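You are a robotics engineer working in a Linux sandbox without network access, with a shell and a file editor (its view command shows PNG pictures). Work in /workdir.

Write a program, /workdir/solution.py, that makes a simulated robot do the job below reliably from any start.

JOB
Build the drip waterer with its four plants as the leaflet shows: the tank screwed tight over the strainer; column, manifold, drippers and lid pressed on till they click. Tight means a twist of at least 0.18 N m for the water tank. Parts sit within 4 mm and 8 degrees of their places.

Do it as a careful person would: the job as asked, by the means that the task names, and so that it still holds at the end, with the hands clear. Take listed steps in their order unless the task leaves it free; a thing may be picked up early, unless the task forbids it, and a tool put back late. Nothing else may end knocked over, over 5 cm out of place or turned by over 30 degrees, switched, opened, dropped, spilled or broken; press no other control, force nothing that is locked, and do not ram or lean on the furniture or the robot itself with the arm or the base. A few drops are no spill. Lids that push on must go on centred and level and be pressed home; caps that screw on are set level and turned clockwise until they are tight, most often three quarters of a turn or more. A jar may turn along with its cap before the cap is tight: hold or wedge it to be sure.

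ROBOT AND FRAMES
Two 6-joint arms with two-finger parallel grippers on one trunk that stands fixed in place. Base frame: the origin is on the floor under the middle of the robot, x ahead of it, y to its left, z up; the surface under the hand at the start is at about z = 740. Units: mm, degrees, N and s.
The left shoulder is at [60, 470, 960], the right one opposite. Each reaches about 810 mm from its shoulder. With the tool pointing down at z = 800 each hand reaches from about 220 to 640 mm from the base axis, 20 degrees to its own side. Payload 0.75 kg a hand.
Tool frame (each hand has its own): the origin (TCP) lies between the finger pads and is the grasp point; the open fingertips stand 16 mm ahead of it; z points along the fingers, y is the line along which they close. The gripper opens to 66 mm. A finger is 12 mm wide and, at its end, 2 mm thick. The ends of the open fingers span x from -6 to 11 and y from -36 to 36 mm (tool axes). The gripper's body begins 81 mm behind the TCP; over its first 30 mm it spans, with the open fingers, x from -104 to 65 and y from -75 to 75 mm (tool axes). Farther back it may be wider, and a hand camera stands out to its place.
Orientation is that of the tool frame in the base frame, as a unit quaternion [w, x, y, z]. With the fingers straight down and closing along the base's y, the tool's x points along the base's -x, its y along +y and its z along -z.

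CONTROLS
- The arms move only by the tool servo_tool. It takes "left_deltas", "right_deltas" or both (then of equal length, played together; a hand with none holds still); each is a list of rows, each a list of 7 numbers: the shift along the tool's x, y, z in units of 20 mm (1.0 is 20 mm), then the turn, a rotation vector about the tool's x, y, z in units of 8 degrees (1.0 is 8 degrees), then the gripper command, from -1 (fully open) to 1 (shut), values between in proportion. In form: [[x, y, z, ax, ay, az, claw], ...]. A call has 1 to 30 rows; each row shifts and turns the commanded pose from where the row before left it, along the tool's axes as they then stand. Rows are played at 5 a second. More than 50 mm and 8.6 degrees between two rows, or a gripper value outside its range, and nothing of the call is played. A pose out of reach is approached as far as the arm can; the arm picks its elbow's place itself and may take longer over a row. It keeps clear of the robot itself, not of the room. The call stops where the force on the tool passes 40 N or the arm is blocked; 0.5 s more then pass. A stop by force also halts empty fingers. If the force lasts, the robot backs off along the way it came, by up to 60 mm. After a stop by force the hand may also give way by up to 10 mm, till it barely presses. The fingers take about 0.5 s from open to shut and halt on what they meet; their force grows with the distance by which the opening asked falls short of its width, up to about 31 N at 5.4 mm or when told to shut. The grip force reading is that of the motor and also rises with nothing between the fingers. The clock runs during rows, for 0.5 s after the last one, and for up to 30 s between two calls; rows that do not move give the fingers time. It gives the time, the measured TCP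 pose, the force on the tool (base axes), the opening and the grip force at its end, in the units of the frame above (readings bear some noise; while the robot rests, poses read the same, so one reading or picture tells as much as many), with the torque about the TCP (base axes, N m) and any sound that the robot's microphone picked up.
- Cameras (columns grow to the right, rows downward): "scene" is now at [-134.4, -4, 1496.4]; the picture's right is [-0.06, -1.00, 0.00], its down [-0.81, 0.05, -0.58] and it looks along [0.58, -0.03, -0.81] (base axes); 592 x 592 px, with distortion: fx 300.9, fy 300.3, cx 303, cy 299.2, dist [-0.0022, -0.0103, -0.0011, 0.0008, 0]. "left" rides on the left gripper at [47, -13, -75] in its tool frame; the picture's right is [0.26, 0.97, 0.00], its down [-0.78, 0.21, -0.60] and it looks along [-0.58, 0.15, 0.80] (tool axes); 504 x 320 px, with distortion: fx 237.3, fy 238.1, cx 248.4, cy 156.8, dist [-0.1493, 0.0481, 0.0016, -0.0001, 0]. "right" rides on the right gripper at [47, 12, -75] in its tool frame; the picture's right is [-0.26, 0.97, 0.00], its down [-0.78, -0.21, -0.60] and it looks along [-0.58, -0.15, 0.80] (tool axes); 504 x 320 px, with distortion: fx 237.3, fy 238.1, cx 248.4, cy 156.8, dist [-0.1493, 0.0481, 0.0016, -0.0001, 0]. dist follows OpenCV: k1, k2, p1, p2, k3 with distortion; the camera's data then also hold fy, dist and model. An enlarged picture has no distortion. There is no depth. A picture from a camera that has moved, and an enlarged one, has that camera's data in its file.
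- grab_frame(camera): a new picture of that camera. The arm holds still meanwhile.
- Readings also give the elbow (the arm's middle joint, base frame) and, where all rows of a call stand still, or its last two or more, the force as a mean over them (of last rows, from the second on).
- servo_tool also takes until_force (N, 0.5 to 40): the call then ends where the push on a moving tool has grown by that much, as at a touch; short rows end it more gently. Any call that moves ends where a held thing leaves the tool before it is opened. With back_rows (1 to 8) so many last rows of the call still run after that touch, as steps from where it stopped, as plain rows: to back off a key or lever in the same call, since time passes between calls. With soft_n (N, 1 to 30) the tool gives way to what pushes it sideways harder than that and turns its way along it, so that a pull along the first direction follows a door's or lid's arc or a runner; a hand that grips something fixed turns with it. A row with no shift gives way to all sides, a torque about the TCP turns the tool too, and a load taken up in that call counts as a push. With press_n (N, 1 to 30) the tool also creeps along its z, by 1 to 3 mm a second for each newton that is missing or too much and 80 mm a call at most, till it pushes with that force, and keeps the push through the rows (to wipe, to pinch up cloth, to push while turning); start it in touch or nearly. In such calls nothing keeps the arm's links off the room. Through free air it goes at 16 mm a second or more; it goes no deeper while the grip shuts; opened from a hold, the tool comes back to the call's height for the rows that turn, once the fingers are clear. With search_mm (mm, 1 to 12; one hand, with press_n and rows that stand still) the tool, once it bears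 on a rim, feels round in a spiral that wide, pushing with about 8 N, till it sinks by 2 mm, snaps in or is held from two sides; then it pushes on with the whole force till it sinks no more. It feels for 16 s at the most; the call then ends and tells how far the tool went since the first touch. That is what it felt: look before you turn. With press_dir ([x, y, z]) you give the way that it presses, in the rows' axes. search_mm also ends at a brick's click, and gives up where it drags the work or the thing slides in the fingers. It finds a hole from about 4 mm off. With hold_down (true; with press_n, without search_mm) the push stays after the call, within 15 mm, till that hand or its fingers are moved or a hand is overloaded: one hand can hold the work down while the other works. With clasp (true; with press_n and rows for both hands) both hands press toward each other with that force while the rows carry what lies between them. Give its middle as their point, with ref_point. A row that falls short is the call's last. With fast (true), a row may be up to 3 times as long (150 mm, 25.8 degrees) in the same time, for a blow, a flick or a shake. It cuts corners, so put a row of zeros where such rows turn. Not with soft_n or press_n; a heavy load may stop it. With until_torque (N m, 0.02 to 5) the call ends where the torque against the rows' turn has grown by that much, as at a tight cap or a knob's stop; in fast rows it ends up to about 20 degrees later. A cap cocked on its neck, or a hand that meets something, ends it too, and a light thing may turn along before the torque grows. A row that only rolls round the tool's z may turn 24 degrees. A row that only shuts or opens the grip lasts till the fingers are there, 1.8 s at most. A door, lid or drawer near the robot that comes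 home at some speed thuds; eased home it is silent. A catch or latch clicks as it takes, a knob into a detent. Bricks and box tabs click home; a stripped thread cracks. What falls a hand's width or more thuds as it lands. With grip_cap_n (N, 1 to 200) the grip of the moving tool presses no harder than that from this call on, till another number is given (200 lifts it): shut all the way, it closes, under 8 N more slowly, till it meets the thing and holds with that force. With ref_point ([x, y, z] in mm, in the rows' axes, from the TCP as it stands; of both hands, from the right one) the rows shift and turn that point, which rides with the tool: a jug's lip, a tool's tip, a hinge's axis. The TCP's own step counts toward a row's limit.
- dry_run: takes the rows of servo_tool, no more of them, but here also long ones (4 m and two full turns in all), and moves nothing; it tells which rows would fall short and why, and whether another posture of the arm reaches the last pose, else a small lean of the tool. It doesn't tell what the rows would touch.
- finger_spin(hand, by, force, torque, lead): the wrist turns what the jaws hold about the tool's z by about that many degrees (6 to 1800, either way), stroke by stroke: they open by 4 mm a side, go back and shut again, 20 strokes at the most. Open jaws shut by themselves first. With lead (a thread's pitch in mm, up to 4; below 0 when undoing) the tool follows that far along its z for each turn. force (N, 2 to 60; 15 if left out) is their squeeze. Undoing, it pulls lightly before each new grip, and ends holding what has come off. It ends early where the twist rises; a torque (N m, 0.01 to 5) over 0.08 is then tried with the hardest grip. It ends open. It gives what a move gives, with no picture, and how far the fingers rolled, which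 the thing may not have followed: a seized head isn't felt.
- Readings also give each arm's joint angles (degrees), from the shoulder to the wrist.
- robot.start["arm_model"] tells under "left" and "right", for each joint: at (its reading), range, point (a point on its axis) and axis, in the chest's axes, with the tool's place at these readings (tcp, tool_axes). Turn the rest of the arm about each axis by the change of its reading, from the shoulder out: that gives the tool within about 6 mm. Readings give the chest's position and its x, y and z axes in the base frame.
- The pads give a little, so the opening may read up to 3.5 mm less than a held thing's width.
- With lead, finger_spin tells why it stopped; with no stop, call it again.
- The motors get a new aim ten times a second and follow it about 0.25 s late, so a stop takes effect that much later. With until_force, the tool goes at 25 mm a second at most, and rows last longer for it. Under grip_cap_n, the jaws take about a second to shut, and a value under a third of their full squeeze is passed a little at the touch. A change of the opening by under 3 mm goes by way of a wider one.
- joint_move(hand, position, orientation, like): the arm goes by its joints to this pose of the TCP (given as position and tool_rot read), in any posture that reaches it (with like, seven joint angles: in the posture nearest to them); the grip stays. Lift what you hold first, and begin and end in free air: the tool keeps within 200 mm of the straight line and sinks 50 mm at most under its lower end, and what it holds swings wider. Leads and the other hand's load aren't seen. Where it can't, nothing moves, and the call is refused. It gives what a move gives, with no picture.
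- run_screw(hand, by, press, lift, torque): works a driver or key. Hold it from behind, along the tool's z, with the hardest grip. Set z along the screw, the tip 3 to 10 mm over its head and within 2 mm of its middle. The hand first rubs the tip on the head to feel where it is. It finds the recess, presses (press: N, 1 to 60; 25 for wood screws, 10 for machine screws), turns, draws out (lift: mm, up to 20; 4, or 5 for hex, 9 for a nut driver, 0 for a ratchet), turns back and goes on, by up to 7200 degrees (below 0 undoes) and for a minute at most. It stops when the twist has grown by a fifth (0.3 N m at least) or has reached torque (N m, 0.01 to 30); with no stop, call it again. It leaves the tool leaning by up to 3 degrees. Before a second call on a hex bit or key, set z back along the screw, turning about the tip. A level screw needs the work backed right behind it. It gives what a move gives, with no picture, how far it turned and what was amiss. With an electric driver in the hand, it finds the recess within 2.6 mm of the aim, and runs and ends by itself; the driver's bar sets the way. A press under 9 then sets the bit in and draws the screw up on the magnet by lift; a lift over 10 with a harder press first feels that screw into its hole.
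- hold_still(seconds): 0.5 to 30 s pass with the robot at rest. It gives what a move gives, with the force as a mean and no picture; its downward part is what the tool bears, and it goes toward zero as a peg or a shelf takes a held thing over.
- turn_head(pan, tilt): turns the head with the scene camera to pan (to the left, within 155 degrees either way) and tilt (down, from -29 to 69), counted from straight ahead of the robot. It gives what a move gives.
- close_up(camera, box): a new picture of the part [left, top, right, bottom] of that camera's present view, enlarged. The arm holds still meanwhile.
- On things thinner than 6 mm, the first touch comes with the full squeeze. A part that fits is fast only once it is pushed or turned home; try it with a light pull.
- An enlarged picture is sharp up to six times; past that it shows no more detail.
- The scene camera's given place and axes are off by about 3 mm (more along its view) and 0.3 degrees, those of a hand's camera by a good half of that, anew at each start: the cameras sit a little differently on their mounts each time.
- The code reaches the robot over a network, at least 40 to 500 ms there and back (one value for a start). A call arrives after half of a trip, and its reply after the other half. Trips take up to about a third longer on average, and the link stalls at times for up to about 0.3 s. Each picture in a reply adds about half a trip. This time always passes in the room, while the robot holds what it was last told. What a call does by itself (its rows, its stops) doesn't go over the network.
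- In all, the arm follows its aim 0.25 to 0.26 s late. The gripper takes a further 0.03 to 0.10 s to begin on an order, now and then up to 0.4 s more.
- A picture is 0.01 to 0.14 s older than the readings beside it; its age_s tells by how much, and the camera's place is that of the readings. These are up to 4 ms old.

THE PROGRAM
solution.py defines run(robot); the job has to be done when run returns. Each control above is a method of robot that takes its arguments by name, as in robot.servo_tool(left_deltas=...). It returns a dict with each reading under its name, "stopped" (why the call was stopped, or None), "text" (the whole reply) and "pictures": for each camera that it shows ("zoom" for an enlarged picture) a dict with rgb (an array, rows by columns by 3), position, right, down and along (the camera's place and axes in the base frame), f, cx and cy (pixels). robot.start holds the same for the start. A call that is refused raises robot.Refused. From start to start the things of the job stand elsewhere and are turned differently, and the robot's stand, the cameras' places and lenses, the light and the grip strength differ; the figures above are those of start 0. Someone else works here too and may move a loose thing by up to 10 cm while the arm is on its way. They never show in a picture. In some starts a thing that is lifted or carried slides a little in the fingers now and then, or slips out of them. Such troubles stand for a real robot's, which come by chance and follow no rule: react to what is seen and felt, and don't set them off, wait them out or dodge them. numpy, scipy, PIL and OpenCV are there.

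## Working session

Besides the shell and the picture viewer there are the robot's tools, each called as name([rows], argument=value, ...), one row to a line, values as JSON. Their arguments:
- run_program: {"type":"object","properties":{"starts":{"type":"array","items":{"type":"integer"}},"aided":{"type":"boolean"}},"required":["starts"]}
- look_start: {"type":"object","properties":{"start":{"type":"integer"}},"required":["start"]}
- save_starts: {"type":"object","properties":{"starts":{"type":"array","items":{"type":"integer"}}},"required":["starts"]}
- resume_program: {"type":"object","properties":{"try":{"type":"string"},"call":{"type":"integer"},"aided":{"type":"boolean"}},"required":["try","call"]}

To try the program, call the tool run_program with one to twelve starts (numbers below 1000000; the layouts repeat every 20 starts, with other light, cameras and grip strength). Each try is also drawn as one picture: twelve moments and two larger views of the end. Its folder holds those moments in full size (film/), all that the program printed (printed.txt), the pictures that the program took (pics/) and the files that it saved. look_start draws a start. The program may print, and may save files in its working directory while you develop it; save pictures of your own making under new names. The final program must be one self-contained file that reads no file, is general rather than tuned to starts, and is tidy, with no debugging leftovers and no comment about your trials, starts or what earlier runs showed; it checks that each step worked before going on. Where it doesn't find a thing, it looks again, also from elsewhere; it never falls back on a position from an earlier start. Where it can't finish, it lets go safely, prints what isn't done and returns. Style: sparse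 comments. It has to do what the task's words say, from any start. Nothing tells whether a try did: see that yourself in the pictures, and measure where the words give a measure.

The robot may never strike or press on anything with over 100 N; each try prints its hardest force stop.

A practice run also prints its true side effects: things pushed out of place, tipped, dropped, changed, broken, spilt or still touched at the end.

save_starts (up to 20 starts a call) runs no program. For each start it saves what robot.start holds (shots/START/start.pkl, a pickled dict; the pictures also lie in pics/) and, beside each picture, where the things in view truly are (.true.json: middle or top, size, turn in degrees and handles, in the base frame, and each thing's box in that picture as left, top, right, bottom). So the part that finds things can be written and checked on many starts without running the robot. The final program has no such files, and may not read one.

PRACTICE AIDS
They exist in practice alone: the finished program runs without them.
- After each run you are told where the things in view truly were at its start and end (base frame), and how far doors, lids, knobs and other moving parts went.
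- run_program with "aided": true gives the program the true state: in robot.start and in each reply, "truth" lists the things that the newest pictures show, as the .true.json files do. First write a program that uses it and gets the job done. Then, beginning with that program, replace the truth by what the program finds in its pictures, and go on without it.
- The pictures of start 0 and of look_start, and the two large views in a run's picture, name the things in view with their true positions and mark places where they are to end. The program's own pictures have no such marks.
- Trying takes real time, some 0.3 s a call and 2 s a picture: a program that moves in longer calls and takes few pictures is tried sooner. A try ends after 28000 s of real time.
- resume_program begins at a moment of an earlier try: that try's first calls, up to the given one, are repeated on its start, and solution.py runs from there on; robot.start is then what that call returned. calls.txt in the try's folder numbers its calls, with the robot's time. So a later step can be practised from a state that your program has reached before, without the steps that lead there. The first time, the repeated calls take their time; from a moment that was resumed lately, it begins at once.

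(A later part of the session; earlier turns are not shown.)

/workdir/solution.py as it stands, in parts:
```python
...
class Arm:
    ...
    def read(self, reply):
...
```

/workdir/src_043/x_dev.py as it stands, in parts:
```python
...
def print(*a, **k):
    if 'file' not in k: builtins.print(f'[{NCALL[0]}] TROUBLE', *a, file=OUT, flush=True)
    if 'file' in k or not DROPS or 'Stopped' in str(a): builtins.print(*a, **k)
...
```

run_program(starts=[58,59,60,61,62,63,64,65,66,67,68,69])

```text
start 58: the program ran to its end; ended at 1450 s after 747 calls; force stops 0; side effects: none; picture: runs/043_start58/film.png
truly, at the start (base frame, mm): potted jade plant middle [470.0, 353.0, 783.0], turned -95.0 degrees; potted jade plant middle [463.0, 273.0, 783.0], turned -95.0 degrees; potted jade plant middle [570.0, 344.0, 783.0], turned -95.0 degrees; potted jade plant middle [562.0, 264.0, 783.0], turned -95.0 degrees; yellow strainer middle [376.0, -417.0, 778.0], turned -103.0 degrees; square column middle [505.0, 194.0, 797.0], turned -95.0 degrees; cross manifold middle [541.0, -393.0, 768.0], turned -103.0 degrees; red dripper middle [421.0, -222.0, 772.0], turned -103.0 degrees; red dripper middle [410.0, -270.0, 772.0], turned -103.0 degrees; red dripper middle [399.0, -319.0, 772.0], turned -103.0 degrees; red dripper middle [387.0, -368.0, 772.0], turned -103.0 degrees; water tank middle [626.0, -269.0, 789.0], turned -103.0 degrees; tank lid middle [509.0, -242.0, 763.0], turned -103.0 degrees; waterer parts board middle [506.0, -344.0, 758.0], turned -103.0 degrees; waterer pot board middle [512.0, 269.0, 754.0], turned -95.0 degrees; waterer base middle [525.0, -15.0, 757.0], turned -90.0 degrees
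truly, at the end (base frame, mm): potted jade plant middle [525.0, -85.0, 786.0], turned -32.0 degrees; potted jade plant middle [595.0, -16.0, 786.0], turned 164.0 degrees; potted jade plant middle [454.0, -15.0, 786.0], turned -71.0 degrees; potted jade plant middle [524.0, 56.0, 786.0], turned -50.0 degrees; yellow strainer middle [525.0, -14.0, 875.0], turned -132.0 degrees; square column middle [525.0, -14.0, 802.0], turned 180.0 degrees; cross manifold middle [525.0, -14.0, 855.0], turned -90.0 degrees; red dripper middle [455.0, -14.0, 858.0], turned -43.0 degrees; red dripper middle [525.0, -84.0, 858.0], turned -43.0 degrees; red dripper middle [524.0, 56.0, 858.0], turned 6.0 degrees; water tank middle [525.0, -14.0, 903.0], turned -36.0 degrees; tank lid middle [525.0, -14.0, 949.0], turned -104.0 degrees; waterer parts board middle [505.0, -344.0, 758.0], turned -103.0 degrees; waterer pot board middle [512.0, 269.0, 754.0], turned -95.0 degrees
lid: the lid or a part beside it is not where it was
All parts are fitted.

start 59: the program ran to its end; ended at 1403 s after 716 calls; force stops 0; side effects: none; picture: runs/043_start59/film.png
truly, at the start (base frame, mm): potted jade plant middle [475.0, 350.0, 783.0], turned -90.0 degrees; potted jade plant middle [475.0, 270.0, 783.0], turned -90.0 degrees; potted jade plant middle [575.0, 350.0, 783.0], turned -90.0 degrees; potted jade plant middle [575.0, 270.0, 783.0], turned -90.0 degrees; yellow strainer middle [423.0, -435.0, 778.0], turned -87.0 degrees; square column middle [525.0, 195.0, 797.0], turned -90.0 degrees; cross manifold middle [574.0, -368.0, 768.0], turned -87.0 degrees; red dripper middle [413.0, -235.0, 772.0], turned -87.0 degrees; red dripper middle [415.0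, -285.0, 772.0], turned -87.0 degrees; red dripper middle [418.0, -335.0, 772.0], turned -87.0 degrees; red dripper middle [420.0, -385.0, 772.0], turned -87.0 degrees; water tank middle [623.0, -225.0, 789.0], turned -87.0 degrees; tank lid middle [503.0, -231.0, 763.0], turned -87.0 degrees; waterer parts board middle [528.0, -330.0, 758.0], turned -87.0 degrees; waterer base middle [525.0, -15.0, 757.0], turned -90.0 degrees; waterer pot board middle [525.0, 270.0, 754.0], turned -90.0 degrees
truly, at the end (base frame, mm): potted jade plant middle [525.0, -85.0, 786.0], turned -32.0 degrees; potted jade plant middle [594.0, -15.0, 786.0], turned 179.0 degrees; potted jade plant middle [454.0, -15.0, 786.0], turned -113.0 degrees; potted jade plant middle [525.0, 56.0, 786.0], turned -100.0 degrees; yellow strainer middle [524.0, -14.0, 875.0], turned -88.0 degrees; square column middle [524.0, -14.0, 802.0], turned 180.0 degrees; cross manifold middle [524.0, -14.0, 855.0], turned -90.0 degrees; red dripper middle [454.0, -14.0, 858.0], turned -116.0 degrees; red dripper middle [524.0, -84.0, 858.0], turned -126.0 degrees; red dripper middle [524.0, 56.0, 858.0], turned -116.0 degrees; water tank middle [524.0, -14.0, 903.0], turned -91.0 degrees; tank lid middle [524.0, -14.0, 949.0], turned -17.0 degrees; waterer parts board middle [528.0, -330.0, 758.0], turned -87.0 degrees; waterer pot board middle [525.0, 270.0, 754.0], turned -90.0 degrees
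manifold: the manifold or a part beside it is not where it was
All parts are fitted.

start 60: the program ran to its end; ended at 1289 s after 762 calls; force stops 0; side effects: none; picture: runs/043_start60/film.png
truly, at the start (base frame, mm): potted jade plant middle [479.0, 347.0, 783.0], turned -89.0 degrees; potted jade plant middle [480.0, 267.0, 783.0], turned -89.0 degrees; potted jade plant middle [579.0, 348.0, 783.0], turned -89.0 degrees; potted jade plant middle [580.0, 268.0, 783.0], turned -89.0 degrees; yellow strainer middle [411.0, -424.0, 778.0], turned -84.0 degrees; square column middle [531.0, 192.0, 797.0], turned -89.0 degrees; cross manifold middle [558.0, -348.0, 768.0], turned -84.0 degrees; red dripper middle [390.0, -225.0, 772.0], turned -84.0 degrees; red dripper middle [395.0, -275.0, 772.0], turned -84.0 degrees; red dripper middle [400.0, -324.0, 772.0], turned -84.0 degrees; red dripper middle [405.0, -374.0, 772.0], turned -84.0 degrees; water tank middle [599.0, -203.0, 789.0], turned -84.0 degrees; tank lid middle [479.0, -216.0, 763.0], turned -84.0 degrees; waterer parts board middle [510.0, -313.0, 758.0], turned -84.0 degrees; waterer base middle [525.0, -15.0, 757.0], turned -90.0 degrees; waterer pot board middle [530.0, 267.0, 754.0], turned -89.0 degrees
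truly, at the end (base frame, mm): potted jade plant middle [525.0, -84.0, 786.0], turned -29.0 degrees; potted jade plant middle [596.0, -15.0, 786.0], turned 176.0 degrees; potted jade plant middle [456.0, -13.0, 786.0], turned -64.0 degrees; potted jade plant middle [526.0, 56.0, 786.0], turned -44.0 degrees; yellow strainer middle [526.0, -14.0, 875.0], turned 15.0 degrees; square column middle [525.0, -14.0, 802.0], turned 180.0 degrees; cross manifold middle [525.0, -14.0, 855.0], turned 0.0 degrees; red dripper middle [525.0, -84.0, 858.0], turned -35.0 degrees; red dripper middle [455.0, -14.0, 858.0], turned -15.0 degrees; red dripper middle [526.0, 56.0, 858.0], turned -15.0 degrees; water tank middle [525.0, -14.0, 903.0], turned -26.0 degrees; tank lid middle [525.0, -14.0, 949.0], turned -126.0 degrees; waterer parts board middle [511.0, -312.0, 758.0], turned -84.0 degrees; waterer pot board middle [530.0, 267.0, 754.0], turned -89.0 degrees
pot: the pot is not at the fingers
All parts are fitted.

start 61: the program ran to its end; ended at 1329 s after 711 calls; force stops 0; side effects: none; picture: runs/043_start61/film.png
truly, at the start (base frame, mm): potted jade plant middle [488.0, 349.0, 783.0], turned -93.0 degrees; potted jade plant middle [483.0, 270.0, 783.0], turned -93.0 degrees; potted jade plant middle [588.0, 344.0, 783.0], turned -93.0 degrees; potted jade plant middle [583.0, 264.0, 783.0], turned -93.0 degrees; yellow strainer middle [416.0, -451.0, 778.0], turned -90.0 degrees; square column middle [529.0, 192.0, 797.0], turned -93.0 degrees; cross manifold middle [571.0, -391.0, 768.0], turned -90.0 degrees; red dripper middle [416.0, -251.0, 772.0], turned -90.0 degrees; red dripper middle [416.0, -301.0, 772.0], turned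 -90.0 degrees; red dripper middle [416.0, -351.0, 772.0], turned -90.0 degrees; red dripper middle [416.0, -401.0, 772.0], turned -90.0 degrees; water tank middle [626.0, -251.0, 789.0], turned -90.0 degrees; tank lid middle [506.0, -251.0, 763.0], turned -90.0 degrees; waterer pot board middle [533.0, 267.0, 754.0], turned -93.0 degrees; waterer base middle [525.0, -15.0, 757.0], turned -90.0 degrees; waterer parts board middle [526.0, -351.0, 758.0], turned -90.0 degrees
truly, at the end (base frame, mm): potted jade plant middle [525.0, -85.0, 786.0], turned -54.0 degrees; potted jade plant middle [595.0, -15.0, 786.0], turned -83.0 degrees; potted jade plant middle [455.0, -14.0, 786.0], turned -123.0 degrees; potted jade plant middle [525.0, 55.0, 786.0], turned -53.0 degrees; yellow strainer middle [525.0, -15.0, 875.0], turned -6.0 degrees; square column middle [525.0, -14.0, 802.0], turned 178.0 degrees; cross manifold middle [525.0, -14.0, 855.0], turned 0.0 degrees; red dripper middle [455.0, -14.0, 858.0], turned -119.0 degrees; red dripper middle [525.0, -84.0, 858.0], turned -129.0 degrees; red dripper middle [525.0, 56.0, 858.0], turned -129.0 degrees; water tank middle [525.0, -14.0, 903.0], turned -106.0 degrees; tank lid middle [525.0, -14.0, 949.0], turned -21.0 degrees; waterer parts board middle [526.0, -351.0, 758.0], turned -90.0 degrees; waterer pot board middle [533.0, 267.0, 754.0], turned -93.0 degrees
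pot: the pot or a part beside it is not where it was
All parts are fitted.

start 62: the program ran to its end; ended at 1241 s after 733 calls; force stops 0; side effects: none; picture: runs/043_start62/film.png
truly, at the start (base frame, mm): potted jade plant middle [475.0, 350.0, 783.0], turned -90.0 degrees; potted jade plant middle [475.0, 270.0, 783.0], turned -90.0 degrees; potted jade plant middle [575.0, 350.0, 783.0], turned -90.0 degrees; potted jade plant middle [575.0, 270.0, 783.0], turned -90.0 degrees; yellow strainer middle [380.0, -435.0, 778.0], turned -97.0 degrees; square column middle [525.0, 195.0, 797.0], turned -90.0 degrees; cross manifold middle [541.0, -394.0, 768.0], turned -97.0 degrees; red dripper middle [404.0, -236.0, 772.0], turned -97.0 degrees; red dripper middle [398.0, -286.0, 772.0], turned -97.0 degrees; red dripper middle [392.0, -335.0, 772.0], turned -97.0 degrees; red dripper middle [386.0, -385.0, 772.0], turned -97.0 degrees; water tank middle [613.0, -262.0, 789.0], turned -97.0 degrees; tank lid middle [494.0, -247.0, 763.0], turned -97.0 degrees; waterer parts board middle [501.0, -349.0, 758.0], turned -97.0 degrees; waterer base middle [525.0, -15.0, 757.0], turned -90.0 degrees; waterer pot board middle [525.0, 270.0, 754.0], turned -90.0 degrees
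truly, at the end (base frame, mm): potted jade plant middle [525.0, -85.0, 786.0], turned -9.0 degrees; potted jade plant middle [595.0, -14.0, 786.0], turned -85.0 degrees; potted jade plant middle [455.0, -15.0, 786.0], turned -135.0 degrees; potted jade plant middle [524.0, 56.0, 786.0], turned -50.0 degrees; yellow strainer middle [525.0, -14.0, 875.0], turned -138.0 degrees; square column middle [525.0, -14.0, 802.0], turned 178.0 degrees; cross manifold middle [525.0, -14.0, 855.0], turned -90.0 degrees; red dripper middle [455.0, -14.0, 858.0], turned -27.0 degrees; red dripper middle [525.0, -84.0, 858.0], turned -136.0 degrees; red dripper middle [525.0, 56.0, 858.0], turned -117.0 degrees; water tank middle [525.0, -14.0, 903.0], turned -39.0 degrees; tank lid middle [525.0, -14.0, 949.0], turned -137.0 degrees; waterer parts board middle [501.0, -349.0, 758.0], turned -97.0 degrees; waterer pot board middle [525.0, 270.0, 754.0], turned -90.0 degrees
pot: the fingers slid off the pot
All parts are fitted.

start 63: the program ran to its end; ended at 1295 s after 759 calls; force stops 0; side effects: none; picture: runs/043_start63/film.png
truly, at the start (base frame, mm): potted jade plant middle [461.0, 346.0, 783.0], turned -87.0 degrees; potted jade plant middle [465.0, 266.0, 783.0], turned -87.0 degrees; potted jade plant middle [561.0, 351.0, 783.0], turned -87.0 degrees; potted jade plant middle [565.0, 271.0, 783.0], turned -87.0 degrees; yellow strainer middle [426.0, -454.0, 778.0], turned -87.0 degrees; square column middle [519.0, 194.0, 797.0], turned -87.0 degrees; cross manifold middle [578.0, -388.0, 768.0], turned -87.0 degrees; red dripper middle [417.0, -255.0, 772.0], turned -87.0 degrees; red dripper middle [420.0, -305.0, 772.0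], turned -87.0 degrees; red dripper middle [422.0, -354.0, 772.0], turned -87.0 degrees; red dripper middle [424.0, -404.0, 772.0], turned -87.0 degrees; water tank middle [627.0, -245.0, 789.0], turned -87.0 degrees; tank lid middle [507.0, -251.0, 763.0], turned -87.0 degrees; waterer base middle [525.0, -15.0, 757.0], turned -90.0 degrees; waterer parts board middle [532.0, -350.0, 758.0], turned -87.0 degrees; waterer pot board middle [515.0, 269.0, 754.0], turned -87.0 degrees
truly, at the end (base frame, mm): potted jade plant middle [524.0, -86.0, 786.0], turned -27.0 degrees; potted jade plant middle [595.0, -15.0, 786.0], turned -77.0 degrees; potted jade plant middle [455.0, -15.0, 786.0], turned 173.0 degrees; potted jade plant middle [525.0, 55.0, 786.0], turned -96.0 degrees; yellow strainer middle [524.0, -15.0, 875.0], turned 2.0 degrees; square column middle [525.0, -15.0, 802.0], turned 179.0 degrees; cross manifold middle [525.0, -15.0, 855.0], turned -1.0 degrees; red dripper middle [455.0, -14.0, 858.0], turned -111.0 degrees; red dripper middle [524.0, -85.0, 858.0], turned -129.0 degrees; red dripper middle [525.0, 55.0, 858.0], turned -128.0 degrees; water tank middle [525.0, -15.0, 903.0], turned -79.0 degrees; tank lid middle [525.0, -15.0, 949.0], turned -22.0 degrees; waterer parts board middle [531.0, -350.0, 758.0], turned -87.0 degrees; waterer pot board middle [515.0, 269.0, 754.0], turned -87.0 degrees
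lid: the lid or a part beside it is not where it was
All parts are fitted.

start 64: the program ran to its end; ended at 1236 s after 736 calls; force stops 0; side effects: none; picture: runs/043_start64/film.png
truly, at the start (base frame, mm): potted jade plant middle [467.0, 352.0, 783.0], turned -89.0 degrees; potted jade plant middle [468.0, 272.0, 783.0], turned -89.0 degrees; potted jade plant middle [567.0, 353.0, 783.0], turned -89.0 degrees; potted jade plant middle [568.0, 273.0, 783.0], turned -89.0 degrees; yellow strainer middle [403.0, -422.0, 778.0], turned -90.0 degrees; square column middle [519.0, 197.0, 797.0], turned -89.0 degrees; cross manifold middle [558.0, -362.0, 768.0], turned -90.0 degrees; red dripper middle [403.0, -222.0, 772.0], turned -90.0 degrees; red dripper middle [403.0, -272.0, 772.0], turned -90.0 degrees; red dripper middle [403.0, -322.0, 772.0], turned -90.0 degrees; red dripper middle [403.0, -372.0, 772.0], turned -90.0 degrees; water tank middle [613.0, -222.0, 789.0], turned -90.0 degrees; tank lid middle [493.0, -222.0, 763.0], turned -90.0 degrees; waterer base middle [525.0, -15.0, 757.0], turned -90.0 degrees; waterer pot board middle [518.0, 272.0, 754.0], turned -89.0 degrees; waterer parts board middle [513.0, -322.0, 758.0], turned -90.0 degrees
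truly, at the end (base frame, mm): potted jade plant middle [525.0, -85.0, 786.0], turned -24.0 degrees; potted jade plant middle [594.0, -15.0, 786.0], turned 176.0 degrees; potted jade plant middle [456.0, -15.0, 786.0], turned -64.0 degrees; potted jade plant middle [526.0, 55.0, 786.0], turned -174.0 degrees; yellow strainer middle [525.0, -14.0, 875.0], turned -110.0 degrees; square column middle [525.0, -14.0, 802.0], turned 180.0 degrees; cross manifold middle [525.0, -14.0, 855.0], turned -1.0 degrees; red dripper middle [455.0, -14.0, 858.0], turned -120.0 degrees; red dripper middle [524.0, -84.0, 858.0], turned -131.0 degrees; red dripper middle [525.0, 56.0, 858.0], turned -130.0 degrees; water tank middle [525.0, -14.0, 903.0], turned -95.0 degrees; tank lid middle [525.0, -14.0, 949.0], turned -130.0 degrees; waterer parts board middle [513.0, -322.0, 758.0], turned -90.0 degrees; waterer pot board middle [518.0, 272.0, 754.0], turned -89.0 degrees
All parts are fitted.

start 65: the program ran to its end; ended at 1295 s after 702 calls; force stops 0; side effects: none; picture: runs/043_start65/film.png
truly, at the start (base frame, mm): potted jade plant middle [467.0, 344.0, 783.0], turned -88.0 degrees; potted jade plant middle [470.0, 264.0, 783.0], turned -88.0 degrees; potted jade plant middle [567.0, 348.0, 783.0], turned -88.0 degrees; potted jade plant middle [570.0, 268.0, 783.0], turned -88.0 degrees; yellow strainer middle [421.0, -454.0, 778.0], turned -84.0 degrees; square column middle [523.0, 191.0, 797.0], turned -88.0 degrees; cross manifold middle [569.0, -378.0, 768.0], turned -84.0 degrees; red dripper middle [399.0, -255.0, 772.0], turned -84.0 degrees; red dripper middle [405.0, -305.0, 772.0], turned -84.0 degrees; red dripper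 middle [410.0, -355.0, 772.0], turned -84.0 degrees; red dripper middle [416.0, -404.0, 772.0], turned -84.0 degrees; water tank middle [608.0, -233.0, 789.0], turned -84.0 degrees; tank lid middle [489.0, -246.0, 763.0], turned -84.0 degrees; waterer parts board middle [520.0, -343.0, 758.0], turned -84.0 degrees; waterer base middle [525.0, -15.0, 757.0], turned -90.0 degrees; waterer pot board middle [520.0, 266.0, 754.0], turned -88.0 degrees
truly, at the end (base frame, mm): potted jade plant middle [524.0, -85.0, 786.0], turned -18.0 degrees; potted jade plant middle [595.0, -16.0, 786.0], turned -178.0 degrees; potted jade plant middle [456.0, -14.0, 786.0], turned -62.0 degrees; potted jade plant middle [525.0, 54.0, 786.0], turned -48.0 degrees; yellow strainer middle [524.0, -14.0, 875.0], turned -95.0 degrees; square column middle [525.0, -14.0, 802.0], turned 180.0 degrees; cross manifold middle [525.0, -14.0, 855.0], turned 0.0 degrees; red dripper middle [455.0, -14.0, 858.0], turned -114.0 degrees; red dripper middle [524.0, -84.0, 858.0], turned -14.0 degrees; red dripper middle [525.0, 56.0, 858.0], turned -115.0 degrees; water tank middle [525.0, -14.0, 903.0], turned -92.0 degrees; tank lid middle [525.0, -14.0, 949.0], turned -24.0 degrees; waterer parts board middle [520.0, -343.0, 758.0], turned -84.0 degrees; waterer pot board middle [520.0, 266.0, 754.0], turned -88.0 degrees
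tank: the tank is not at the fingers
All parts are fitted.

start 66: the program ran to its end; ended at 1318 s after 738 calls; force stops 0; side effects: none; picture: runs/043_start66/film.png
truly, at the start (base frame, mm): potted jade plant middle [437.0, 353.0, 783.0], turned -92.0 degrees; potted jade plant middle [434.0, 274.0, 783.0], turned -92.0 degrees; potted jade plant middle [537.0, 350.0, 783.0], turned -92.0 degrees; potted jade plant middle [534.0, 270.0, 783.0], turned -92.0 degrees; yellow strainer middle [421.0, -420.0, 778.0], turned -89.0 degrees; square column middle [482.0, 197.0, 797.0], turned -92.0 degrees; cross manifold middle [576.0, -358.0, 768.0], turned -89.0 degrees; red dripper middle [419.0, -220.0, 772.0], turned -89.0 degrees; red dripper middle [419.0, -270.0, 772.0], turned -89.0 degrees; red dripper middle [420.0, -320.0, 772.0], turned -89.0 degrees; red dripper middle [421.0, -370.0, 772.0], turned -89.0 degrees; water tank middle [629.0, -217.0, 789.0], turned -89.0 degrees; tank lid middle [509.0, -218.0, 763.0], turned -89.0 degrees; waterer parts board middle [530.0, -318.0, 758.0], turned -89.0 degrees; waterer base middle [525.0, -15.0, 757.0], turned -90.0 degrees; waterer pot board middle [484.0, 272.0, 754.0], turned -92.0 degrees
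truly, at the end (base frame, mm): potted jade plant middle [526.0, -85.0, 786.0], turned -21.0 degrees; potted jade plant middle [594.0, -14.0, 786.0], turned -72.0 degrees; potted jade plant middle [455.0, -14.0, 786.0], turned -142.0 degrees; potted jade plant middle [525.0, 57.0, 786.0], turned -116.0 degrees; yellow strainer middle [524.0, -14.0, 875.0], turned -3.0 degrees; square column middle [524.0, -14.0, 802.0], turned 179.0 degrees; cross manifold middle [524.0, -14.0, 855.0], turned -91.0 degrees; red dripper middle [523.0, -84.0, 858.0], turned -130.0 degrees; red dripper middle [454.0, -13.0, 858.0], turned -120.0 degrees; red dripper middle [526.0, 56.0, 858.0], turned -21.0 degrees; water tank middle [524.0, -14.0, 903.0], turned -31.0 degrees; tank lid middle [524.0, -14.0, 949.0], turned -120.0 degrees; waterer parts board middle [530.0, -318.0, 758.0], turned -89.0 degrees; waterer pot board middle [484.0, 272.0, 754.0], turned -92.0 degrees
All parts are fitted.

start 67: the program ran to its end; ended at 1250 s after 707 calls; force stops 0; side effects: none; picture: runs/043_start67/film.png
truly, at the start (base frame, mm): potted jade plant middle [480.0, 346.0, 783.0], turned -91.0 degrees; potted jade plant middle [478.0, 266.0, 783.0], turned -91.0 degrees; potted jade plant middle [580.0, 344.0, 783.0], turned -91.0 degrees; potted jade plant middle [578.0, 264.0, 783.0], turned -91.0 degrees; yellow strainer middle [388.0, -403.0, 778.0], turned -101.0 degrees; square column middle [526.0, 190.0, 797.0], turned -91.0 degrees; cross manifold middle [551.0, -374.0, 768.0], turned -101.0 degrees; red dripper middle [425.0, -207.0, 772.0], turned -101.0 degrees; red dripper middle [416.0, -256.0, 772.0], turned -101.0 degrees; red dripper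 middle [407.0, -305.0, 772.0], turned -101.0 degrees; red dripper middle [397.0, -354.0, 772.0], turned -101.0 degrees; water tank middle [632.0, -247.0, 789.0], turned -101.0 degrees; tank lid middle [514.0, -224.0, 763.0], turned -101.0 degrees; waterer parts board middle [515.0, -326.0, 758.0], turned -101.0 degrees; waterer base middle [525.0, -15.0, 757.0], turned -90.0 degrees; waterer pot board middle [528.0, 265.0, 754.0], turned -91.0 degrees
truly, at the end (base frame, mm): potted jade plant middle [525.0, -85.0, 786.0], turned -31.0 degrees; potted jade plant middle [595.0, -15.0, 786.0], turned -86.0 degrees; potted jade plant middle [454.0, -16.0, 786.0], turned 164.0 degrees; potted jade plant middle [525.0, 55.0, 786.0], turned -176.0 degrees; yellow strainer middle [525.0, -14.0, 875.0], turned -124.0 degrees; square column middle [525.0, -15.0, 802.0], turned 180.0 degrees; cross manifold middle [525.0, -15.0, 855.0], turned -90.0 degrees; red dripper middle [455.0, -15.0, 858.0], turned -41.0 degrees; red dripper middle [525.0, -85.0, 858.0], turned -40.0 degrees; red dripper middle [525.0, 55.0, 858.0], turned -9.0 degrees; water tank middle [525.0, -15.0, 903.0], turned -105.0 degrees; tank lid middle [525.0, -15.0, 949.0], turned -130.0 degrees; waterer parts board middle [515.0, -326.0, 758.0], turned -101.0 degrees; waterer pot board middle [528.0, 265.0, 754.0], turned -91.0 degrees
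All parts are fitted.

start 68: the program ran to its end; ended at 1170 s after 724 calls; force stops 0; side effects: none; picture: runs/043_start68/film.png
truly, at the start (base frame, mm): potted jade plant middle [460.0, 354.0, 783.0], turned -94.0 degrees; potted jade plant middle [454.0, 274.0, 783.0], turned -94.0 degrees; potted jade plant middle [560.0, 347.0, 783.0], turned -94.0 degrees; potted jade plant middle [554.0, 267.0, 783.0], turned -94.0 degrees; yellow strainer middle [397.0, -424.0, 778.0], turned -94.0 degrees; square column middle [499.0, 196.0, 797.0], turned -94.0 degrees; cross manifold middle [556.0, -375.0, 768.0], turned -94.0 degrees; red dripper middle [411.0, -224.0, 772.0], turned -94.0 degrees; red dripper middle [407.0, -274.0, 772.0], turned -94.0 degrees; red dripper middle [404.0, -324.0, 772.0], turned -94.0 degrees; red dripper middle [400.0, -374.0, 772.0], turned -94.0 degrees; water tank middle [620.0, -239.0, 789.0], turned -94.0 degrees; tank lid middle [500.0, -231.0, 763.0], turned -94.0 degrees; waterer parts board middle [514.0, -332.0, 758.0], turned -94.0 degrees; waterer base middle [525.0, -15.0, 757.0], turned -90.0 degrees
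truly, at the end (base frame, mm): potted jade plant middle [525.0, -85.0, 786.0], turned -29.0 degrees; potted jade plant middle [594.0, -14.0, 786.0], turned 171.0 degrees; potted jade plant middle [454.0, -15.0, 786.0], turned -69.0 degrees; potted jade plant middle [524.0, 56.0, 786.0], turned -104.0 degrees; yellow strainer middle [523.0, -14.0, 875.0], turned 8.0 degrees; square column middle [524.0, -14.0, 802.0], turned 180.0 degrees; cross manifold middle [524.0, -14.0, 855.0], turned -89.0 degrees; red dripper middle [454.0, -15.0, 858.0], turned -34.0 degrees; red dripper middle [525.0, -84.0, 858.0], turned -33.0 degrees; red dripper middle [523.0, 56.0, 858.0], turned -14.0 degrees; red dripper middle [594.0, -13.0, 858.0], turned -154.0 degrees; water tank middle [524.0, -14.0, 903.0], turned -96.0 degrees; tank lid middle [524.0, -14.0, 949.0], turned -114.0 degrees; waterer parts board middle [513.0, -332.0, 758.0], turned -94.0 degrees; waterer pot board middle [504.0, 270.0, 754.0], turned -94.0 degrees
All parts are fitted.

start 69: the program ran to its end; ended at 1165 s after 703 calls; force stops 0; side effects: none; picture: runs/043_start69/film.png
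truly, at the start (base frame, mm): potted jade plant middle [434.0, 343.0, 783.0], turned -85.0 degrees; potted jade plant middle [442.0, 264.0, 783.0], turned -85.0 degrees; potted jade plant middle [534.0, 353.0, 783.0], turned -85.0 degrees; potted jade plant middle [541.0, 273.0, 783.0], turned -85.0 degrees; yellow strainer middle [375.0, -407.0, 778.0], turned -106.0 degrees; square column middle [498.0, 194.0, 797.0], turned -85.0 degrees; cross manifold middle [541.0, -394.0, 768.0], turned -106.0 degrees; red dripper middle [432.0, -215.0, 772.0], turned -106.0 degrees; red dripper middle [417.0, -263.0, 772.0], turned -106.0 degrees; red dripper middle [403.0, -311.0, 772.0], turned -106.0 degrees; red dripper middle [389.0, -359.0, 772.0], turned -106.0 degrees; water tank middle [633.0, -275.0, 789.0], turned -106.0 degrees; tank lid middle [518.0, -241.0, 763.0], turned -106.0 degrees; waterer parts board middle [509.0, -342.0, 758.0], turned -106.0 degrees; waterer pot board middle [491.0, 268.0, 754.0], turned -85.0 degrees; waterer base middle [525.0, -15.0, 757.0], turned -90.0 degrees
truly, at the end (base frame, mm): potted jade plant middle [526.0, -85.0, 786.0], turned -14.0 degrees; potted jade plant middle [596.0, -14.0, 786.0], turned -75.0 degrees; potted jade plant middle [457.0, -15.0, 786.0], turned -110.0 degrees; potted jade plant middle [526.0, 55.0, 786.0], turned -115.0 degrees; yellow strainer middle [525.0, -14.0, 875.0], turned -16.0 degrees; square column middle [525.0, -15.0, 802.0], turned -180.0 degrees; cross manifold middle [525.0, -15.0, 855.0], turned 0.0 degrees; red dripper middle [455.0, -15.0, 858.0], turned -46.0 degrees; red dripper middle [525.0, -85.0, 858.0], turned -51.0 degrees; red dripper middle [525.0, 55.0,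 858.0], turned -26.0 degrees; water tank middle [525.0, -15.0, 903.0], turned -48.0 degrees; tank lid middle [525.0, -15.0, 949.0], turned -126.0 degrees; waterer parts board middle [509.0, -342.0, 758.0], turned -107.0 degrees; waterer pot board middle [491.0, 268.0, 754.0], turned -85.0 degrees
manifold: the manifold or a part beside it is not where it was
All parts are fitted.
```

```bash
cd /workdir && cmp solution.py final_043.py && echo same && wc -l solution.py && python -c "import ast;ast.parse(open('solution.py').read());print('parses')" && grep -nE "open\(|np\.load|pickle|imwrite|imread|truth" solution.py; ls runs | tail -14; for d in runs/043_start*; do echo "== $d"; cat $d/printed.txt; done
```

```text
same
1769 solution.py
parses
042_start36
042_start42
043_start58
043_start59
043_start60
043_start61
043_start62
043_start63
043_start64
043_start65
043_start66
043_start67
043_start68
043_start69
== runs/043_start58
lid: the lid or a part beside it is not where it was
All parts are fitted.
== runs/043_start59
manifold: the manifold or a part beside it is not where it was
All parts are fitted.
== runs/043_start60
pot: the pot is not at the fingers
All parts are fitted.
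== runs/043_start61
pot: the pot or a part beside it is not where it was
All parts are fitted.
== runs/043_start62
pot: the fingers slid off the pot
All parts are fitted.
== runs/043_start63
lid: the lid or a part beside it is not where it was
All parts are fitted.
== runs/043_start64
All parts are fitted.
== runs/043_start65
tank: the tank is not at the fingers
All parts are fitted.
== runs/043_start66
All parts are fitted.
== runs/043_start67
All parts are fitted.
== runs/043_start68
All parts are fitted.
== runs/043_start69
manifold: the manifold or a part beside it is not where it was
All parts are fitted.
```

View /workdir/runs/043_start62/film.png

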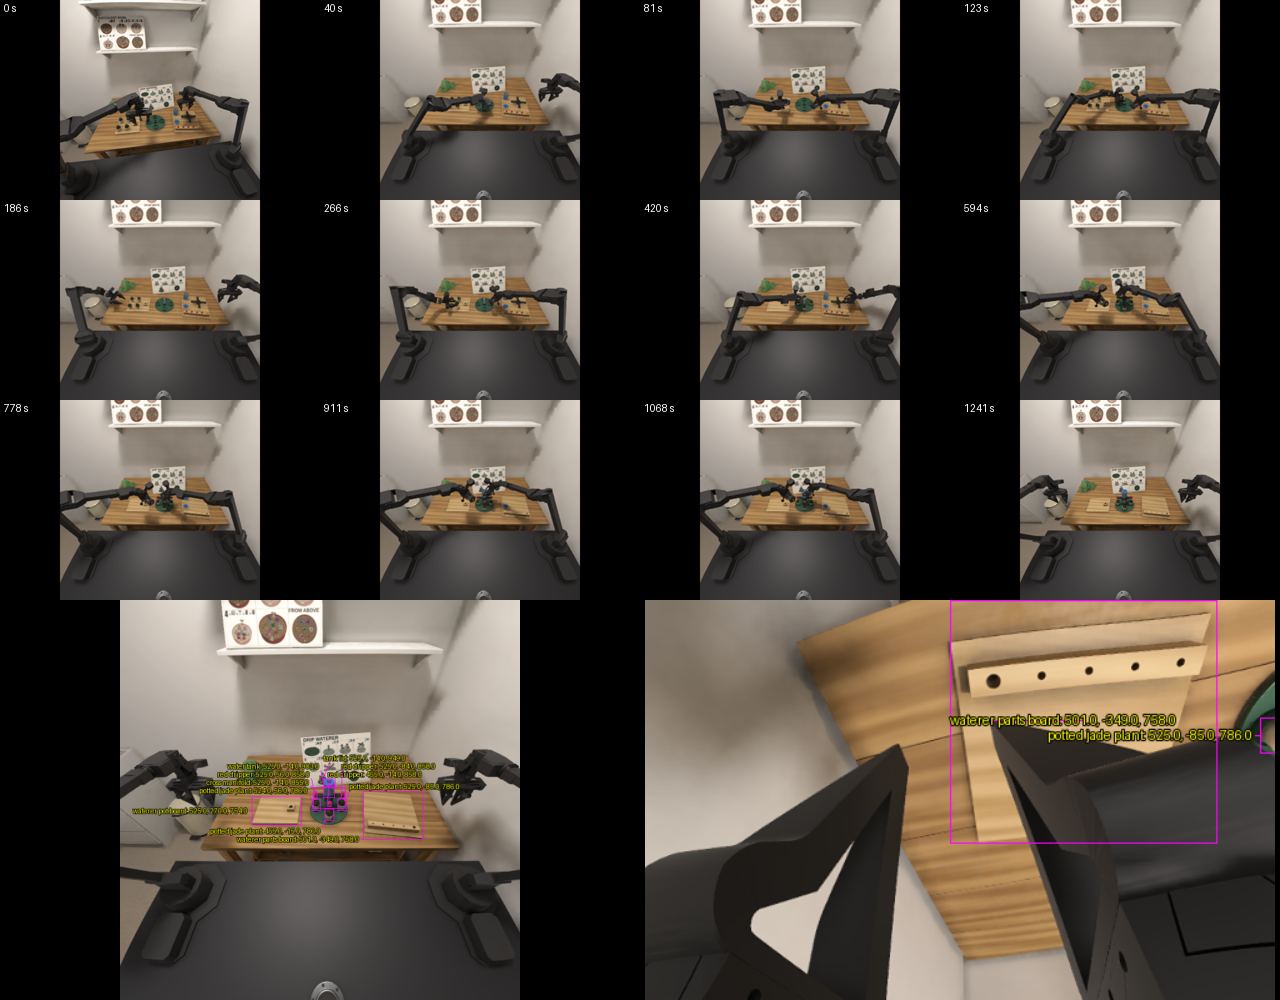

